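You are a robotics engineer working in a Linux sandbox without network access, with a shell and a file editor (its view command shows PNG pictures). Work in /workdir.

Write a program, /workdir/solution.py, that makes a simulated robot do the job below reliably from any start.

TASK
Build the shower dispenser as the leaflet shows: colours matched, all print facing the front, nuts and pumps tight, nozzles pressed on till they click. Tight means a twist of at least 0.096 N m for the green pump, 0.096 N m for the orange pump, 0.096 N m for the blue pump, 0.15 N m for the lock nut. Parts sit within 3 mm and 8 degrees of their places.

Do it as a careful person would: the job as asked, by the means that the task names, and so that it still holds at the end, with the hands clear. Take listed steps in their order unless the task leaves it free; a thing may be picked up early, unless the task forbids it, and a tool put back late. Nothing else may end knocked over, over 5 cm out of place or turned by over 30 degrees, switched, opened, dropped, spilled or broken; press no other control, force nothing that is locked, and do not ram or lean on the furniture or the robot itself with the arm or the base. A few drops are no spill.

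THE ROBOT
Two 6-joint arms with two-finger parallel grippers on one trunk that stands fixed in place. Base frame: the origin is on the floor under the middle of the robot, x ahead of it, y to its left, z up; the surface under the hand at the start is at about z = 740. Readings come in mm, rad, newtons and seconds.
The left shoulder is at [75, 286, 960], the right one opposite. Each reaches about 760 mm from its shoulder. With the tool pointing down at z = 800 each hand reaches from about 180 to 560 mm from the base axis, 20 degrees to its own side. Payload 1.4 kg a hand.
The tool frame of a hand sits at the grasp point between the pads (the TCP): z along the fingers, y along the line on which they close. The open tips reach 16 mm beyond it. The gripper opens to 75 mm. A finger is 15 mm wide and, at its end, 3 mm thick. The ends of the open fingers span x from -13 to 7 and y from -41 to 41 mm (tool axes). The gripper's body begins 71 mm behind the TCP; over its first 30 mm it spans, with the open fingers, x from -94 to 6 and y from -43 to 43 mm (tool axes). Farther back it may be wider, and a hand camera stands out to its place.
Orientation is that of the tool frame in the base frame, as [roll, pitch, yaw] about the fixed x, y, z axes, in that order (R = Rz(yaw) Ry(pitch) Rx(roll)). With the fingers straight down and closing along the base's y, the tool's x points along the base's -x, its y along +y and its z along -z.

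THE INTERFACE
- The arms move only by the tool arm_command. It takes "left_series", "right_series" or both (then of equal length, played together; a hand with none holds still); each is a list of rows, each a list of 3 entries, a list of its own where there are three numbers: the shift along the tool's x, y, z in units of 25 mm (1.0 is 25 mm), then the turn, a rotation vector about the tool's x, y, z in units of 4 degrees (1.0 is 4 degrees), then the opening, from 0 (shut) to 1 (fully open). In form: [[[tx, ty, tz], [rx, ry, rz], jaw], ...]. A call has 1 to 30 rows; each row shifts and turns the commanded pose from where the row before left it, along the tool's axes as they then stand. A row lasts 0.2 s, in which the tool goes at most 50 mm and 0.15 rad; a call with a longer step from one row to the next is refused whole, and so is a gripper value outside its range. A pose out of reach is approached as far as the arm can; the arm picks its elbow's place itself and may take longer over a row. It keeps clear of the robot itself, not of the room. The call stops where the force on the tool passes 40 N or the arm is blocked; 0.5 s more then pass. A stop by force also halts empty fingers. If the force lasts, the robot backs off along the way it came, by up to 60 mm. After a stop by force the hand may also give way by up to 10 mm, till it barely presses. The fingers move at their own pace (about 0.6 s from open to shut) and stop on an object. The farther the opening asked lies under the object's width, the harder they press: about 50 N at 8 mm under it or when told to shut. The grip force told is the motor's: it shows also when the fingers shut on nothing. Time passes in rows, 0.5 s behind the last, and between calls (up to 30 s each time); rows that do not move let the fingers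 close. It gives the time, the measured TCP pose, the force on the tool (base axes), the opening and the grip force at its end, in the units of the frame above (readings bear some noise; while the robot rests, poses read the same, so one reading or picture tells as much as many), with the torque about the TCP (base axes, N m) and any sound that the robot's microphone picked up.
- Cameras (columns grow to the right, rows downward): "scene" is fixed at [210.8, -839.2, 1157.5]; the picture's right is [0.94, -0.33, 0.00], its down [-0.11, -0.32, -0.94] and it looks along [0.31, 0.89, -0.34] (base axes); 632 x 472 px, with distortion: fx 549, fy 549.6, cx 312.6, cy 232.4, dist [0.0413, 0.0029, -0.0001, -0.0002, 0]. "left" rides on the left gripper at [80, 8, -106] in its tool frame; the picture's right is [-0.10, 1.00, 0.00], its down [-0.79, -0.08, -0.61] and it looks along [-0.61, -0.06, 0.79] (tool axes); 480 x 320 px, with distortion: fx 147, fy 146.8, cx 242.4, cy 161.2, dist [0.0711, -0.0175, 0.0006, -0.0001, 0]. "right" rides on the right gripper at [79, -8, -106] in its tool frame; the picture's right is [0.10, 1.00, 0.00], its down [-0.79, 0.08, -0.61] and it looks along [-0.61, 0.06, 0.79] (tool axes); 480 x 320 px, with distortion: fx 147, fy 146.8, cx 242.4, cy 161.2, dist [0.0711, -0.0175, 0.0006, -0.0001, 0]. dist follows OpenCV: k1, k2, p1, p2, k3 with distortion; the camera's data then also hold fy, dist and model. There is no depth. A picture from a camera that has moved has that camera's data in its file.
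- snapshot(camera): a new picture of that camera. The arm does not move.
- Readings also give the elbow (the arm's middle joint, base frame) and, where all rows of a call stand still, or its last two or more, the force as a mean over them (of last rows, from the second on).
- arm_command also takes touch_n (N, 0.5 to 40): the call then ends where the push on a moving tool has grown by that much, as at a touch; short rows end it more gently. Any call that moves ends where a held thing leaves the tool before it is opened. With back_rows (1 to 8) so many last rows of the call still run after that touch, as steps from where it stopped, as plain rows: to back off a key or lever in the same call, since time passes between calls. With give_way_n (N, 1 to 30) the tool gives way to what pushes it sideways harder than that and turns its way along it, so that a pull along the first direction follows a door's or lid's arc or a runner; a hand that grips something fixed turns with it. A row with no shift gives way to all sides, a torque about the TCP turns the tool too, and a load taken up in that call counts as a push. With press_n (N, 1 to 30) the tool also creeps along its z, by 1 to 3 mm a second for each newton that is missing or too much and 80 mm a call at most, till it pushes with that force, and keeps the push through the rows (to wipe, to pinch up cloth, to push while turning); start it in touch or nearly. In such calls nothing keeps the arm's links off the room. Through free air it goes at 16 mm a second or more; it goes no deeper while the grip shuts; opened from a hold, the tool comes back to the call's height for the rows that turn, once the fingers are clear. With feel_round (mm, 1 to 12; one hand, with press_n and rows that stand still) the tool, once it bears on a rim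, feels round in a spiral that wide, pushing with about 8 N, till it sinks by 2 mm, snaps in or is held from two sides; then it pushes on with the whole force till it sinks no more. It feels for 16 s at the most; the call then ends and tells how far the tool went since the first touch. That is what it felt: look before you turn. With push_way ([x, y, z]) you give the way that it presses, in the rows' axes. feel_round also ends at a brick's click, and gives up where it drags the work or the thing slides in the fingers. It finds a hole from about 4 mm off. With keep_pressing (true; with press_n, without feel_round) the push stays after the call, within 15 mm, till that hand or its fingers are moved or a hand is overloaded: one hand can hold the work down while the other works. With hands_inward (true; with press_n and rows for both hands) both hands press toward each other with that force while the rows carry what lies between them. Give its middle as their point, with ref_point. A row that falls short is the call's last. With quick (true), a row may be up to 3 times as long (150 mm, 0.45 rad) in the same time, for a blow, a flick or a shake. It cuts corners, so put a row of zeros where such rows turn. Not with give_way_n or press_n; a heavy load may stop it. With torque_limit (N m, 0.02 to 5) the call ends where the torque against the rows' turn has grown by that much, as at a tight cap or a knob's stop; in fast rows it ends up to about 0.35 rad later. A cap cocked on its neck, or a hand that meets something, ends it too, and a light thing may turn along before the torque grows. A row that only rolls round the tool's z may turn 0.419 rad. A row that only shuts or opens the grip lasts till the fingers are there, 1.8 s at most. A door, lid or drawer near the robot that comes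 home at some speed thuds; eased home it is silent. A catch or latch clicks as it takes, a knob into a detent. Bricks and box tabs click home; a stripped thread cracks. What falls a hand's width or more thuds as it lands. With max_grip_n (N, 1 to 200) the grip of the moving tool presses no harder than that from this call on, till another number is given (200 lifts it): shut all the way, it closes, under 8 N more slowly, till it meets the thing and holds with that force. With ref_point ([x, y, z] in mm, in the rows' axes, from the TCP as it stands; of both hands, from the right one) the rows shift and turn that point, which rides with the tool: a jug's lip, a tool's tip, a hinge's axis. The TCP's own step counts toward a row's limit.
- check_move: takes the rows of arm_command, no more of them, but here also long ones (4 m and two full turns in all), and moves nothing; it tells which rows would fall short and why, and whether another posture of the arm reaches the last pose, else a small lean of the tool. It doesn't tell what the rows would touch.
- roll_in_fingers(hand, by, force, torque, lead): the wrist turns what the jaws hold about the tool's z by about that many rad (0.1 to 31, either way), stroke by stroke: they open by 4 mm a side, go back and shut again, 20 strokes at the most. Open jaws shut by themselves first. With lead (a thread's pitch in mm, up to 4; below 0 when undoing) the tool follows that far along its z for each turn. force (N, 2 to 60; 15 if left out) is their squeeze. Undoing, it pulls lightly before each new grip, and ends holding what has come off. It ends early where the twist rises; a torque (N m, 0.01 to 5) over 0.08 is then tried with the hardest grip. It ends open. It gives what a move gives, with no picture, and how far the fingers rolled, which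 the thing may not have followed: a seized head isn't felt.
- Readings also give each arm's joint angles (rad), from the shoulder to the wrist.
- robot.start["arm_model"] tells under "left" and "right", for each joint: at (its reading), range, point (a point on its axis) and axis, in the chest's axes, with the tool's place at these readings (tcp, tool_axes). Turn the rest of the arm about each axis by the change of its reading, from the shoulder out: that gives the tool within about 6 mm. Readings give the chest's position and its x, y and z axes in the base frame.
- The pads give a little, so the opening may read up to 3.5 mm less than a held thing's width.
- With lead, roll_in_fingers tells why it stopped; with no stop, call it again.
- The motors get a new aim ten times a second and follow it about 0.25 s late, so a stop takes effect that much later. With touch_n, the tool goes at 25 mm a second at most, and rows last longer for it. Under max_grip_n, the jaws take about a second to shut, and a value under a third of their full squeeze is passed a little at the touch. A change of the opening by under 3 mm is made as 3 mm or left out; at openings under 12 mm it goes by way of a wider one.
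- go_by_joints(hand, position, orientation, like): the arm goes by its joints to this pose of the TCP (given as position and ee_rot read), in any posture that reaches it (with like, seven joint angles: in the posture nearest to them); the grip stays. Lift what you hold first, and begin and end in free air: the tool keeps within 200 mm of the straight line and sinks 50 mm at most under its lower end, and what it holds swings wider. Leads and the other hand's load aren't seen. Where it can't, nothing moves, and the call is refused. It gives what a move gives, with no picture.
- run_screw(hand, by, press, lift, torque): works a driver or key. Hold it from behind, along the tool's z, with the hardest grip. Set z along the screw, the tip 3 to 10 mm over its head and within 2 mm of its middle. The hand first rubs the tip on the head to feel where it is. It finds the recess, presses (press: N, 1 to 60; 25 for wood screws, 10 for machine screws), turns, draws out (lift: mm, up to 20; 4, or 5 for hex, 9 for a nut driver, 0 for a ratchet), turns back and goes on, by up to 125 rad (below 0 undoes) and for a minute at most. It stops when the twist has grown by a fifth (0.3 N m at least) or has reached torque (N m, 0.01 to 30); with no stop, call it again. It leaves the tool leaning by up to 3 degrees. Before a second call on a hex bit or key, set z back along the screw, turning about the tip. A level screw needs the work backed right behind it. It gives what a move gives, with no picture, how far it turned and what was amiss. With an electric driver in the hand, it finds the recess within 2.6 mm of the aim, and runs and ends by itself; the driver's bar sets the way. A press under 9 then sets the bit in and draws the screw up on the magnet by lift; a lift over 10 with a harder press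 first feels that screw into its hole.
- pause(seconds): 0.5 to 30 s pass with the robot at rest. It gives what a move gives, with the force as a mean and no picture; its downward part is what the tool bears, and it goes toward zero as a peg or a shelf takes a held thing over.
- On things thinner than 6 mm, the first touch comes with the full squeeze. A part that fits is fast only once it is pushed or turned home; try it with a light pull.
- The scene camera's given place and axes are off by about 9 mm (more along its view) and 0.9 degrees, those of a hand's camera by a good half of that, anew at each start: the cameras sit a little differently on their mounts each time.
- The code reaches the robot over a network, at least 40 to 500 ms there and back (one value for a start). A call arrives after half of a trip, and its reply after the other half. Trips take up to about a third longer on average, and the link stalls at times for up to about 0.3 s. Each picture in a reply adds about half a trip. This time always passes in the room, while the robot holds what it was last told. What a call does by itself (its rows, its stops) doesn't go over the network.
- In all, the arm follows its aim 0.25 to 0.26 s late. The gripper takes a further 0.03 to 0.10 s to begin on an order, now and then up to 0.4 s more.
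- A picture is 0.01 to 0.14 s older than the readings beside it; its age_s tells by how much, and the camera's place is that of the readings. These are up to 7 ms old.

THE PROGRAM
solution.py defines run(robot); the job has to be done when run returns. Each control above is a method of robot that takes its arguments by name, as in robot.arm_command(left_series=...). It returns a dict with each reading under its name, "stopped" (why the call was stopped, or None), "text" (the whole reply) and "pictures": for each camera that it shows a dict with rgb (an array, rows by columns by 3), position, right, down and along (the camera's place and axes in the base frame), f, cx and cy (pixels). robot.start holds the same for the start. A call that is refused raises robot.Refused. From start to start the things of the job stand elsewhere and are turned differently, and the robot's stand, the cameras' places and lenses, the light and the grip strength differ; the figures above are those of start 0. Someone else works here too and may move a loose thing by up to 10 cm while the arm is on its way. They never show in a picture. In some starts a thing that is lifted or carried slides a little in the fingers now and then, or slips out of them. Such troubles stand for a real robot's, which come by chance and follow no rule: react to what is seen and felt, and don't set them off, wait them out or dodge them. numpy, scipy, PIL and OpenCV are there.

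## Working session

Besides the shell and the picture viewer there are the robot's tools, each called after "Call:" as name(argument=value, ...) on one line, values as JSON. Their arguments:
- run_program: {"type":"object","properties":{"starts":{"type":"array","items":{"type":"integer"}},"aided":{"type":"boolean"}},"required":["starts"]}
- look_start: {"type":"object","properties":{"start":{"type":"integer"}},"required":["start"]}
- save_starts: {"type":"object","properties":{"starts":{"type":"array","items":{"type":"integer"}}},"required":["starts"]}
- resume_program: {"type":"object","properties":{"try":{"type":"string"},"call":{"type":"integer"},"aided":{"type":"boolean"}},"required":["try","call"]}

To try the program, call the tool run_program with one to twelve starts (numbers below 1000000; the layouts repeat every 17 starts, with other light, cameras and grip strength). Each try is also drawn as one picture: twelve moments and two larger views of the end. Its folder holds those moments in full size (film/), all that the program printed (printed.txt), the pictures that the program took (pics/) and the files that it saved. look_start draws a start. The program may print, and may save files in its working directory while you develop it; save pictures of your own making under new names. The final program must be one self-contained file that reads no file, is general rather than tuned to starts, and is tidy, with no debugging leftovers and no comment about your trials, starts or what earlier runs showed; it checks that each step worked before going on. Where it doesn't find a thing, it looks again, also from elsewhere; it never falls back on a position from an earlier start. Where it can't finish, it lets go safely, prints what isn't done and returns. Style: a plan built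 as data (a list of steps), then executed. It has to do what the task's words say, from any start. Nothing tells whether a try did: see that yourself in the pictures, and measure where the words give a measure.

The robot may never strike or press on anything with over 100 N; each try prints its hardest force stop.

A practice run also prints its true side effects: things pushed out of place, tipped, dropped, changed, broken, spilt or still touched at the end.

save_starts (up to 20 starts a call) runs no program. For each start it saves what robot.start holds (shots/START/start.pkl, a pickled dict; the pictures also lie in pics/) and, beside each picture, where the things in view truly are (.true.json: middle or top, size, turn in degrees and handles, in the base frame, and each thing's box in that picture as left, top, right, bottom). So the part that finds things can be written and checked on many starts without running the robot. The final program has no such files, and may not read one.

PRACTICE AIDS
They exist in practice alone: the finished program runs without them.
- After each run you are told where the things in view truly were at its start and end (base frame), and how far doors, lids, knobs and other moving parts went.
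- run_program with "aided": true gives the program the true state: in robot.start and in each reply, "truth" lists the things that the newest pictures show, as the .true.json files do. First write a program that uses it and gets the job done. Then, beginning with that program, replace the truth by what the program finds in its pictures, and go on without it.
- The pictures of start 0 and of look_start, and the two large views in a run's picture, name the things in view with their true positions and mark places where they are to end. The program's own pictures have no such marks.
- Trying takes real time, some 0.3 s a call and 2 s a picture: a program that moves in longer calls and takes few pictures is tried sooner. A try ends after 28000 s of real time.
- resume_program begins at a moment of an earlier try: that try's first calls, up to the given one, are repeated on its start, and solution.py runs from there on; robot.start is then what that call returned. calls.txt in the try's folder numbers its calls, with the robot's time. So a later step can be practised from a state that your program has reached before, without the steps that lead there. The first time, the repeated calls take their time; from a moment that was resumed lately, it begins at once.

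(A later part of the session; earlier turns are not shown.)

```bash
cd /workdir; ls; wc -l src/*.py; cat src/a_base.py src/b_shape.py src/c_kin.py
```

```text
__pycache__
armdata.pkl
cal.py
cal2.py
cams.pkl
cams2.pkl
dev.py
dev0.py
devfit.py
devv.py
dims.pkl
dry.py
ed.py
errs.py
kin0.py
lay.py
lg.py
lib.py
lk.py
mont.py
old
pics
runs
shots
solution.py
src
start0
t1.py
t2.py
t3.py
t4.py
t5.py
t6.py
t7.py
t8.py
tab.py
things.pkl
v
  115 src/a_base.py
  134 src/b_shape.py
   73 src/c_kin.py
  174 src/d_things.py
   71 src/e_arm.py
  172 src/f_picture.py
  235 src/g_map.py
   96 src/h_space.py
  147 src/i_rig.py
  104 src/j_carry.py
   79 src/k_find.py
  176 src/l_hands.py
  127 src/m_slide.py
   83 src/n_screw.py
  119 src/o_job.py
 1905 total
import contextlib
import functools
import itertools
from collections import namedtuple

import cv2
import numpy as np
from scipy.spatial import ConvexHull
from scipy.spatial.transform import Rotation

cv2.setNumThreads(1)

TABLE = 740.0
DEG = np.pi / 180
X, Y, Z = np.eye(3)
COLOURS = ("green", "orange", "blue")
PAINTS = ("table", "steel", "white", "black", "wood") + COLOURS


class Trouble(Exception):
    """A step did not go as planned."""


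class NoGrasp(Trouble):
    """No chain of grasps takes a thing to where it is wanted."""


# ---------------------------------------------------------------- poses
# Poses are 4 x 4 matrices in mm; most helpers also take whole arrays of them.

def norm(vector):
    return np.linalg.norm(vector, axis=-1)


def unit(vector):
    return vector / (norm(vector)[..., None] + 1e-12)


def wrap(angle):
    return (angle + np.pi) % (2 * np.pi) - np.pi


def turn(vector):
    """The rotation matrix of a rotation vector."""
    vector = np.asarray(vector, float)
    return Rotation.from_rotvec(vector.reshape(-1, 3)).as_matrix().reshape(vector.shape[:-1] + (3, 3))


def turn_of(matrix):
    """The rotation vector of a rotation matrix or a pose."""
    flat = np.array(matrix[..., :3, :3]).reshape(-1, 3, 3)
    return Rotation.from_matrix(flat).as_rotvec().reshape(matrix.shape[:-2] + (3,))


def about(axis, angle):
    return turn(np.asarray(angle, float)[..., None] * axis)


def frame(position=(0, 0, 0), rotation=np.eye(3)):
    pose = np.zeros(np.broadcast_shapes(np.shape(position)[:-1], rotation.shape[:-2]) + (4, 4))
    pose[..., :3, :3], pose[..., :3, 3], pose[..., 3, 3] = rotation, position, 1
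    return pose


def spun(axis, degrees):
    return frame(rotation=about(axis, np.asarray(degrees) * DEG))


def inverse(pose):
    back = pose[..., :3, :3].swapaxes(-1, -2)
    return frame(-(back @ pose[..., :3, 3:])[..., 0], back)


def apply(pose, points):
    points = np.asarray(points, float)
    if points.ndim == 1:
        return pose[..., :3, :3] @ points + pose[..., :3, 3]
    return points @ pose[..., :3, :3].swapaxes(-1, -2) + pose[..., None, :3, 3]


def nudged(pose, step):
    """The pose shifted by step[:3] and turned about its own origin by step[3:], in outer axes."""
    return frame(pose[..., :3, 3] + step[..., :3], turn(step[..., 3:]) @ pose[..., :3, :3])


def shifted(pose, shift):
    return frame(pose[..., :3, 3] + shift, pose[..., :3, :3])


def step_between(start, end):
    rotation = end[..., :3, :3] @ start[..., :3, :3].swapaxes(-1, -2)
    return np.concatenate([end[..., :3, 3] - start[..., :3, 3], turn_of(rotation)], -1)


def between(start, end, shares):
    return nudged(start, np.asarray(shares)[..., None] * step_between(start, end))


def yaw_of(pose):
    return np.arctan2(pose[..., 1, 0], pose[..., 0, 0])


def tilt_of(pose):
    return np.arccos(np.clip(pose[..., 2, 2], -1, 1))


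def lever(offset):
    """Turns a small step about one point into the same step about a point at this offset."""
    matrix = np.eye(6)
    matrix[:3, 3:] = np.cross(np.eye(3), offset).T
    return matrix


def grid(*axes):
    return np.stack(np.meshgrid(*axes, indexing="ij"), -1).reshape(-1, len(axes))


# ---------------------------------------------------------------- shapes

class Solid:
    """The convex hull of some points, in one paint; only drawn ones have edges to look for."""

    def __init__(self, points, paint, drawn=True):
        hull = ConvexHull(points)
        self.paint, self.drawn = paint, drawn
        self.corners = hull.points[hull.vertices]
        self.planes = np.unique(hull.equations.round(5), axis=0)
        self.centre = (hull.min_bound + hull.max_bound) / 2
        self.radius = norm(self.corners - self.centre).max()
        self.triangles = hull.points[hull.simplices]
        normals = hull.equations[:, :3]
        self.edges = np.array([
            [*hull.points[np.delete(hull.simplices[face], k)], normals[face], normals[other]]
            for face, others in enumerate(hull.neighbors) for k, other in enumerate(others)
            if face < other and normals[face] @ normals[other] < 0.9999])

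    def skin(self, spacing):
        """Points all over the surface, about this far apart."""
        points = [self.corners]
        for a, b, c in self.triangles:
            count = int(max(norm(b - a), norm(c - a)) / spacing * 1.5) + 2
            shares = grid(*[np.linspace(0, 1, count)] * 2)
            points.append(a + shares[shares.sum(1) < 1.001] @ [b - a, c - a])
        points = np.vstack(points)
        return points[np.unique((points / spacing).round(), axis=0, return_index=True)[1]]


def outline(width, depth, rounding, count=16):
    """Corners of a rectangle with rounded corners."""
    angles = (np.arange(count) + 0.5) * 2 * np.pi / count
    round_ = np.c_[np.cos(angles), np.sin(angles)]
    return np.sign(round_) * [width / 2 - rounding, depth / 2 - rounding] + 1.01 * rounding * round_


def block(paint, x, y, z, width, depth, rounding=0.0, bevel=(0, 0), drawn=True):
    """An upright prism from z[0] to z[1]; bevel rounds its foot and its top."""
    points = []
    for height, sign, size in zip(z, (1, -1), bevel):
        for inset, rise in ((size, 0), (0.3 * size, 0.3 * size), (0, size)):
            edge = outline(width - 2 * inset, depth - 2 * inset, max(rounding - inset, 0))
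            points += [[x + a, y + b, height + sign * rise] for a, b in edge]
    return Solid(np.unique(points, axis=0), paint, drawn)


def rod(paint, x, y, z, diameter, bevel=(0, 0), drawn=True):
    return block(paint, x, y, z, diameter, diameter, diameter / 2, bevel, drawn)


def drum(paint, z, diameter):
    """A coarse rod, for marks."""
    return Solid([[x, y, height] for x, y in outline(diameter, diameter, diameter / 2, 8) for height in z], paint)


def loop(points, z):
    """A closed line on an upward face, in the form of a solid's edges."""
    points = np.c_[points, np.full(len(points), z)]
    return np.array([[a, b, Z, Z] for a, b in zip(points, np.roll(points, 1, 0))])


def rim(x, y, z, diameter):
    return loop(outline(diameter, diameter, diameter / 2) + [x, y], z)


def subdivide(start, end, counts):
    """So many points evenly along each line, with the number of the line that each lies on."""
    line = np.repeat(np.arange(len(start)), counts)
    shares = (np.arange(len(line)) - (np.cumsum(counts) - counts)[line] + 0.5) / counts[line]
    return start[line] + (end - start)[line] * shares[:, None], line


class Shape:
    """Convex solids, with the rims of holes in them and ridges, which show as bright lines."""
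    EDGE, RIM, RIDGE = range(3)

    def __init__(self, solids, rims=(), ridges=()):
        self.solids = solids
        self.corners = np.vstack([solid.corners for solid in solids])
        self.middle = (self.corners.min(0) + self.corners.max(0)) / 2
        self.radius = norm(self.corners - self.middle).max()
        self.centres = np.array([solid.centre for solid in solids])
        self.radii = np.array([solid.radius for solid in solids])
        self.paints = np.array([PAINTS.index(solid.paint) for solid in solids])
        groups = [solid.edges for solid in solids if solid.drawn], rims, ridges
        self.edges = np.vstack([np.zeros((0, 4, 3)), *itertools.chain(*groups)])
        self.styles = np.repeat(np.arange(3), [sum(map(len, group)) for group in groups])

    def cast(self, origin, rays):
        """Distance along each unit ray to this shape, and the paint that it meets."""
        depth, paint = np.full(len(rays), np.inf), np.zeros(len(rays), int)
        to_centre = self.centres - origin
        reach = np.sqrt(np.maximum((to_centre ** 2).sum(1) - self.radii ** 2, 0))
        near = rays @ to_centre.T >= np.where(reach > 0, reach, -np.inf)
        for k in np.flatnonzero(near.any(0)):
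            rows, planes = np.flatnonzero(near[:, k]), self.solids[k].planes
            slope = rays[rows] @ planes[:, :3].T
            slope[slope == 0] = 1e-12
            cross = -(planes[:, :3] @ origin + planes[:, 3]) / slope
            enter = np.where(slope < 0, cross, -np.inf).max(1)
            leave = np.where(slope > 0, cross, np.inf).min(1)
            hit = (enter < leave) & (enter > 0) & (enter < depth[rows])
            depth[rows[hit]], paint[rows[hit]] = enter[hit], self.paints[k]
        return depth, paint

    def lines(self, eye):
        """Ends and style of the lines that may show from the eye: contours, creases, rims and ridges."""
        start, end, first, second = self.edges.transpose(1, 0, 2)
        faces = [((eye - start) * normal).sum(1) > 0 for normal in (first, second)]
        sharp = ((first * second).sum(1) < 0.5) | (self.styles != self.EDGE)
        keep = (faces[0] != faces[1]) | (sharp & faces[0])
        return start[keep], end[keep], self.styles[keep]


class Mark:
    """A box or a drum of one paint, with pairs of probes across its edges."""
    LEVELS = np.array([0.12, 0.35, 0.8])

    def __init__(self, solid, share=1.0, holes=()):
        self.paint, self.centre, self.share = solid.paint, solid.centre, share
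        size = np.sort(np.ptp(solid.corners, axis=0))
        start, end, *faces = solid.edges.transpose(1, 0, 2)
        counts = np.ceil(norm(end - start) / max(size[2] / 8, size[1] / 2)).astype(int)
        self.points, line = subdivide(start, end, counts)
        self.faces, self.lengths = np.array(faces)[:, line], (norm(end - start) / counts)[line]
        outward = unit(self.faces.sum(0)) * min(size[1] / 2, 25)
        for (x, y, z, diameter), way in itertools.product(holes, (X, Y, -X, -Y)):
            self.points = np.vstack([self.points, [x, y, z] + way * diameter / 2])
            self.faces = np.concatenate([self.faces, [[Z], [-Z]]], 1)
            self.lengths, outward = np.r_[self.lengths, diameter * 0.8], np.vstack([outward, -way * 9])
        self.probes = self.points + np.multiply.outer(np.outer([-1, 1], self.LEVELS), outward)


# ---------------------------------------------------------------- kinematics
# Joint angles here are yaw, three pitches, the wrist's bend and its roll, alike for both arms.

SHOULDER, UPPER_ARM, FOREARM, WRIST = 20.0, 264.0, np.array([245.0, 0, 60.0]), 74.0
TCP = np.array([44.0, 0, 166.3])
DOWN = np.diag([-1.0, 1, -1])
LOWEST = np.array([-2.4, -1.53, -1.15, -3.1, -1.53, -2.05])
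HIGHEST = np.array([2.4, 2.05, 1.48, -0.04, 1.53, 2.05])
HOME = np.array([0.0, -0.12, 0.22, -0.35, 0, 0])
STIFFNESS = np.array([80.0, 80, 80, 10, 10, 10])     # N m for each rad
FRICTION = np.array([3, 9.5, 8, 5.5, 4.5, 5.5]) / 1000   # rad by which a joint trails its aim


def aimed(position, heading, pitch=0.0, roll=0.0):
    """A tool pose that leans towards a heading; the camera lies behind it, unless rolled. In degrees."""
    return frame(position) @ spun(Z, heading) @ spun(Y, -np.asarray(pitch)) @ spun(Z, roll) @ frame(rotation=DOWN)


def chain(root, q):
    """The tool's pose, and a point on each joint's axis with that axis."""
    yaw = about(Z, q[..., 0])
    upper, fore, wrist = (yaw @ about(Y, q[..., 1:k].sum(-1)) for k in (2, 3, 4))
    bend = wrist @ about(X, q[..., 4])
    tool = bend @ about(Z, q[..., 5]) @ DOWN
    links = [root + 0 * yaw[..., 0], yaw[..., 0] * SHOULDER, upper[..., 2] * UPPER_ARM,
             fore @ FOREARM, wrist[..., 2] * -WRIST, 0 * yaw[..., 0]]
    points = np.cumsum(np.stack(links, -2), -2)
    axes = np.stack([yaw[..., 2], *[yaw[..., 1]] * 3, wrist[..., 0], bend[..., 2]], -2)
    return frame(points[..., 5, :] + tool @ TCP, tool), points, axes


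def joints_for(root, pose):
    """Joint angles that give the tool this pose; out of reach, the elbow's is beyond its range."""
    x, y, z = np.moveaxis(apply(pose, -TCP) - root, -1, 0)
    yaw = np.arctan2(y, x)
    hand = about(Z, -yaw) @ pose[..., :3, :3] @ DOWN
    pitch = np.arctan2(hand[..., 0, 2], hand[..., 2, 2])
    bend = -np.arcsin(np.clip(hand[..., 1, 2], -1, 1))
    roll = np.arctan2(hand[..., 1, 0], hand[..., 1, 1])
    out, up = np.hypot(x, y) - SHOULDER + WRIST * np.sin(pitch), z + WRIST * np.cos(pitch)
    span = np.hypot(out, up)
    corner = (UPPER_ARM ** 2 + span ** 2 - FOREARM @ FOREARM) / (2 * UPPER_ARM * span)
    upper = np.arctan2(out, up) - np.arccos(np.clip(corner, -1, 1))
    fore = np.arctan2(out - UPPER_ARM * np.sin(upper), up - UPPER_ARM * np.cos(upper))
    fore = (fore - np.arctan2(FOREARM[0], FOREARM[2]) + 2) % (2 * np.pi) - 2
    return np.stack([yaw, upper, fore - upper, pitch - fore, bend, roll], -1)


def leeway(q):
    """How far each set of joint angles stays inside the joints' ranges."""
    return np.minimum(q - LOWEST, HIGHEST - q).min(-1)


def weight_torques(root, q):
    """Roughly what the arm's own weight puts on each joint, in N m."""
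    tool, points, axes = chain(root, q)
    middles = (points[..., 1:4, :] + points[..., 2:5, :]) / 2
    centres = [*np.moveaxis(middles, -2, 0), apply(tool, [-36, 0, -120])]
    torques = np.zeros(q.shape)
    for centre, newtons, joints in zip(centres, (13, 10, 4.5, 11), (2, 3, 4, 6)):
        moments = (np.cross(centre[..., None, :] - points, -Z * newtons / 1000) * axes).sum(-1)
        torques[..., :joints] += moments[..., :joints]
    return torques


def load_torques(root, q, wrench, point=None):
    """The joint torques with which the tool exerts a force (N) at a point, and a torque (N m)."""
    tool, points, axes = chain(root, q)
    point = tool[..., :3, 3] if point is None else point
    arms = (point[..., None, :] - points) / 1000
    return ((np.cross(arms, wrench[..., None, :3]) + wrench[..., None, 3:]) * axes).sum(-1)
```

```bash
cd /workdir; cat src/d_things.py src/e_arm.py
```

```text
# ---------------------------------------------------------------- the things
# Each has its origin in the middle of its foot, and its front towards its own -y.

POCKETS = dict(zip(COLOURS, (-62.0, 0.0, 62.0)))
POSTS = (-106.0, 106.0)
ROW, SLOT_ROW = 8.0, -33.0
FLOOR, SLOT_TOP, POCKET_TOP, POST_TOP, STUD_TOP = 5.6, 15.0, 25.4, 113.6, 131.2


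PAD = np.array([-1.0, 0, 9])    # the middle of the fingers' ends, in the tool's frame
ALL_ROUND = np.arange(0, 360, 15)
Grasp = namedtuple("Grasp", "pose width cost")


class Kind(Shape):
    """A shape with its marks (patches of one paint that give it away), its ways of resting and its grasps."""

    def __init__(self, solids, marks, rests, grasps=(), weight=0.0, round_=False, printed=None, least=0.45, **lines):
        super().__init__(solids, **lines)
        self.marks, self.rests, self.grasps = marks, rests, grasps
        self.weight, self.round, self.printed, self.least = weight, round_, printed, least
        self.parks = [pose for pose in rests if apply(pose, self.corners)[:, 2].min() < TABLE + 1]


def pinches(tips, width, headings, pitches, best=10, cost=0.0):
    """Grasps that lean about the closing line, with the fingers' lowest corners at the point given."""
    heading, pitch = grid(headings, pitches).T
    rise = 7 * np.cos(pitch * DEG) + np.maximum(8 * np.sin(pitch * DEG), -3 * np.sin(pitch * DEG))
    poses = aimed(tips + np.outer(rise, Z), heading, pitch) @ frame(-PAD)
    return [Grasp(pose, width, cost + abs(lean - best) / 60) for pose, lean in zip(poses, pitch)]


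def printed_patch(across, y, up, turns):
    """Points where a thing's print is, once for each side that it could be on."""
    sides = spun(Z, np.arange(turns) * 360 / turns)
    return sides, np.insert(grid(np.linspace(*across), np.linspace(*up)), 1, y, axis=1)


def rest(height, axis=Z, degrees=0):
    return frame((0, 0, TABLE + height)) @ spun(axis, degrees)


def stand_kind():
    solids, ridges = [block("steel", 0, 0, (0, FLOOR), 240, 88)], []
    for x in POCKETS.values():
        solids.append(block("black", x, SLOT_ROW, (FLOOR, SLOT_TOP), 57, 11))
        ridges.append(loop(np.array([[1, 1], [-1, 1], [-1, -1], [1, -1]]) * 25.25 + [x, ROW], POCKET_TOP))
        for side in (-25.25, 25.25):
            solids += [block("steel", x + side, ROW, (FLOOR, POCKET_TOP), 2.5, 53, drawn=False),
                       block("steel", x, ROW + side, (FLOOR, POCKET_TOP), 53, 2.5, drawn=False)]
    for x in POSTS:
        solids += [rod("steel", x, ROW, (FLOOR, POST_TOP), 13.8), rod("steel", x, ROW, (POST_TOP - 1, STUD_TOP), 7.8, (0, 1))]
    marks = [Mark(block("grey", 0, 0, (0, 8), 240, 88)), Mark(block("black", 0, SLOT_ROW, (5, 14), 181, 11), 0.3)]
    grasps = [grasp for x in (-31, 31) for grasp in pinches((x, ROW, 10), 14, (90, -90), range(-20, 60, 10))]
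    return Kind(solids, marks, [rest(0)], grasps, weight=9.0, ridges=ridges)


def flask_kind(colour):
    solids = [block(colour, 0, 0, (0, 102.8), 46, 46, 5, (3, 4)), rod(colour, 0, 0, (102, 130), 22.9)]
    marks = [Mark(block(colour, 0, 0, (1, 102), 44, 44)), Mark(drum(colour, (104, 130), 23), 0.3)]
    grasps = pinches((0, 0, 108), 22.9, ALL_ROUND, (-25, 0, 15, 25, 35, 50, 65, 80), best=20)
    return Kind(solids, marks, [rest(0), rest(23, X, 90)], grasps, weight=0.6, rims=[rim(0, 0, 130, 17)],
                printed=printed_patch((-13, 13, 5), -23, (40, 80, 7), 4))


def plate_kind(colour):
    marks = [Mark(block(colour, 0, 0, (10, 28), 50, 4))]
    grasps = pinches((0, 0, 16), 50, (90, -90), (-35, -20, 0, 10, 20, 30, 45, 50, 55), best=45)
    grasps += pinches((0, 0, 16), 4, (0, 180), (-20, 0, 20, 40), cost=0.5)
    return Kind([block(colour, 0, 0, (0, 28), 50, 4)], marks, [rest(4), rest(0), rest(2, X, 90), rest(2, X, -90)], grasps)


def bar_kind():
    holes = [(x, 0, 6, 26) for x in POCKETS.values()]
    rims = [rim(*hole) for hole in holes] + [rim(x, 0, 6, 9) for x in POSTS]
    marks = [Mark(block("grey", 0, 0, (0, 6), 240, 40), holes=holes)]
    grasps = [grasp for z, cost in ((-2.5, 0), (1.5, 2))
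              for grasp in pinches((0, 0, z), 40, (0, 180), range(-10, 60, 10), cost=cost)]
    return Kind([block("black", 0, 0, (0, 6), 240, 40)], marks, [rest(10), rest(0)], grasps, rims=rims)


def nut_kind():
    marks = [Mark(drum("grey", (0, 15), 21))]
    grasps = pinches((0, 0, 4), 21.4, ALL_ROUND, (-15, 0, 10, 20, 30, 40, 50, 65))
    return Kind([rod("steel", 0, 0, (0, 16), 21.4, (0, 2))], marks, [rest(0), rest(11, X, 90)], grasps,
                round_=True, least=0.3)


def pump_kind(colour):
    solids = [rod(colour, 0, 0, (98, 115), 31.8, (0, 1.5)), rod(colour, 0, 0, (114, 123.1), 15),
              rod("white", 0, 0, (122, 134), 7.2), rod("white", 0, 0, (0, 98), 5.2)]
    grasps = pinches((0, 0, 101), 31.8, ALL_ROUND, (0, 10, 20, 30, 40, 50, 65, 80))
    return Kind(solids, [Mark(drum(colour, (98, 116), 32))], [rest(10), rest(2.6, X, 82.2)], grasps, round_=True)


def nozzle_kind(colour):
    solids = [rod(colour, 0, 0, (0, 17.8), 21.2, (0, 1.5)), block(colour, 0, -21, (11, 17), 6.7, 26)]
    marks = [Mark(drum(colour, (0, 18), 21.5)), Mark(block(colour, 0, -24, (11, 17), 6.7, 20), 0.7)]
    headings = [middle + side for middle in (90, -90) for side in range(-30, 31, 15)]
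    grasps = pinches((0, 0, 4), 21.2, headings, (-15, 0, 10, 20, 30, 40, 50, 65))
    return Kind(solids, marks, [rest(0), rest(18, Y, 180), rest(10.6, Y, 90), rest(10.6, Y, -90)], grasps)


def rack_kind():
    solids = [block("wood", 0, 0, (0, 4), 180, 62, drawn=False), block("wood", 0, 0, (98.6, 107.4), 180, 39),
              *[block("wood", x, 0, (4, 99), 7.5, 39) for x in (-86, 86)]]
    return Kind(solids, [Mark(block("wood", 0, 0, (0, 107), 180, 42))], [rest(0)])


def holder_kind():
    solids = [block("wood", 0, 0, (0, 4), 240, 24, drawn=False), block("wood", 0, 0, (0, 14), 210, 12, drawn=False)]
    return Kind(solids, [Mark(block("wood", 0, 0, (0, 6), 240, 24))], [rest(0)])


def cradle_kind():
    """The two wooden supports that the bar lies on."""
    supports = [block("wood", x, 0, (0, 13), 14, 62, drawn=False) for x in (-82, 82)]
    return Kind([*supports, block("wood", 0, 0, (0, 4), 164, 14, drawn=False)], [], [rest(0)])


def leaflet_kind():
    """The slanted board on its foot; its origin is the middle of its lower edge."""
    def prism(paint, *profile):
        return Solid([[x, y, z] for x in (-213, 213) for y, z in profile], paint, drawn=False)

    board = (0, 0), (170, 250), (173, 248), (3, -2)
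    return Kind([prism("white", *board, (170, 0))], [Mark(prism("grey", *board))], [rest(0)])


def hand_shape(side, opening):
    """Fingers, body and camera in the tool's frame."""
    def finger(sign, *sections):
        return Solid([[x, sign * (opening / 2 + y), z] for z, front, back, inner, outer in sections
                      for x in (front, back) for y in (inner, outer)], "black")

    sections = [(16, 7, -4, 0, 3), (-24, 7, -48, 1, 13), (-46, 7, -94, 3, 20), (-71, 7, -94, 3, 20)]
    fingers = [finger(sign, *part) for sign in (-1, 1) for part in (sections[:2], sections[1:])]
    stalk = Solid([[x, 8 * side + y, z + rise] for x, z in ((-20, -108), (80, -118))
                   for y in (-5, 5) for rise in (-5, 5)], "black")
    return Shape([*fingers, block("black", -44, 0, (-88, -71), 100, 86), rod("black", -44, 0, (-195, -88), 62),
                  stalk, block("black", 88, 8 * side, (-132, -108), 24, 24)])


class Thing:
    """A thing of the job, placed in the room, in a hand or on another thing."""

    def __init__(self, name, kind, slot):
        self.name, self.kind, self.slot = name, kind, slot
        self.parent, self.local, self.known = None, np.eye(4), False
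        self.paleness = 0    # for each side that could bear print: pale probes seen, and all probes seen

    @property
    def pose(self):
        return self.local if self.parent is None else self.parent.pose @ self.local

    @property
    def base(self):
        """The thing that it stands on in the end, or itself."""
        return self.parent.base if isinstance(self.parent, Thing) else self

    @property
    def middle(self):
        return apply(self.pose, self.kind.middle)


def make_things(first_slot):
    kinds = {"stand": stand_kind(), "bar": bar_kind(), "first nut": nut_kind(), "second nut": nut_kind(),
             "rack": rack_kind(), "holder": holder_kind(), "cradle": cradle_kind(), "leaflet": leaflet_kind()}
    for colour in COLOURS:
        kinds |= {f"{colour} flask": flask_kind(colour), f"{colour} nameplate": plate_kind(colour),
                  f"{colour} pump": pump_kind(colour), f"{colour} nozzle": nozzle_kind(colour)}
    return {name: Thing(name, kind, first_slot + 6 * k + np.arange(6)) for k, (name, kind) in enumerate(kinds.items())}


# ---------------------------------------------------------------- an arm and how it truly lies

SAG = np.array([0, 0.0008, 0.0008, 0.008, 0.003, 0])
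ARM_SPREAD = np.array([[0.008, 0.01, 0.01, 0.04, 0.022, 0.042],    # joint offsets
                       [0, 0.0006, 0.0006, 0.003, 0.002, 0],       # sag for each N m
                       [0.0012, 0.0015, 0.002, 0.003, 0.002, 0.002],   # what changes with the posture
                       [2.5, 3, 3, 0.004, 0.007, 0.002],           # the place of its root
                       [4, 4.5, 4.5, 0.006, 0.006, 0.004]])        # the camera on its mount
WOBBLE = 2


def camera_pose(data):
    axes = Rotation.from_matrix(np.c_[data["right"], data["down"], data["along"]]).as_matrix()
    return frame(data["position"], axes)


class Arm:
    """One arm: its readings, and the errors that lie between them and the truth."""

    def __init__(self, name, start, first_slot):
        self.name, self.side = name, 1 if name == "left" else -1
        model, chest = start["arm_model"][name], np.array(start["chest position"])
        self.root = chest + [*model["point"][0][:2], model["point"][1][2]]
        self.read(start)
        self.mount = inverse(chain(self.root, self.q)[0]) @ camera_pose(start["pictures"][name])
        self.errors = np.zeros(ARM_SPREAD.shape)
        self.errors[0, 3], self.errors[3, 4] = 0.03, -0.012
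        tool, points, axes = chain(self.root, joints_for(self.root, aimed((340, 160 * self.side, 850), 0)))
        self.swing = np.cross(axes, tool[:3, 3] - points)
        self.slot = first_slot + np.arange(ARM_SPREAD.size)
        self.aim, self.jaw, self.astray, self.droop = self.q, 1.0, True, 0.0
        self.resting = HOME + np.eye(6)[0] * 0.8 * self.side
        self.last_look, self.tint = self.q, table_tint(np.asarray(start["pictures"][name]["rgb"]))

    def read(self, reply):
        turned = Rotation.from_euler("xyz", reply[f"{self.name}_ee_rot"]).as_matrix()
        self.q = joints_for(self.root, frame(reply[f"{self.name}_position"], turned))
        self.opening = reply[f"{self.name}_opening"]
        self.wrench = np.r_[reply[f"{self.name}_wrist_force"], reply[f"{self.name}_wrist_torque"]]

    def footing(self, errors):
        """The joints' offsets turn the hand but hardly shift it in the middle of its range."""
        return nudged(frame(self.root - errors[..., 0, :] @ self.swing), errors[..., 3, :]) @ frame(-self.root)

    def bend(self, q, errors):
        return errors[..., 0, :] + (SAG + errors[..., 1, :]) * weight_torques(self.root, q) + errors[..., WOBBLE, :]

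    def tool_at(self, q, errors=None):
        errors = self.errors if errors is None else errors
        return self.footing(errors) @ chain(self.root, q + self.bend(q, errors))[0]

    def camera_at(self, q, errors=None):
        errors = self.errors if errors is None else errors
        return self.tool_at(q, errors) @ nudged(self.mount, errors[..., 4, :])

    def joints_for(self, pose):
        """The readings at which the tool truly has this pose."""
        bent = joints_for(self.root, inverse(self.footing(self.errors)) @ pose)
        return bent - self.bend(bent - self.errors[0], self.errors)

    @property
    def pose(self):
        return self.tool_at(self.q)

    def effects(self, place, q):
        """How each error shifts and turns the tool or the camera, about the room's origin."""
        trials = self.errors + 1e-5 * np.eye(self.errors.size).reshape(-1, *self.errors.shape)
        pose = place(q)
        return lever(-pose[:3, 3]) @ step_between(pose, place(q, trials)).T / 1e-5
```

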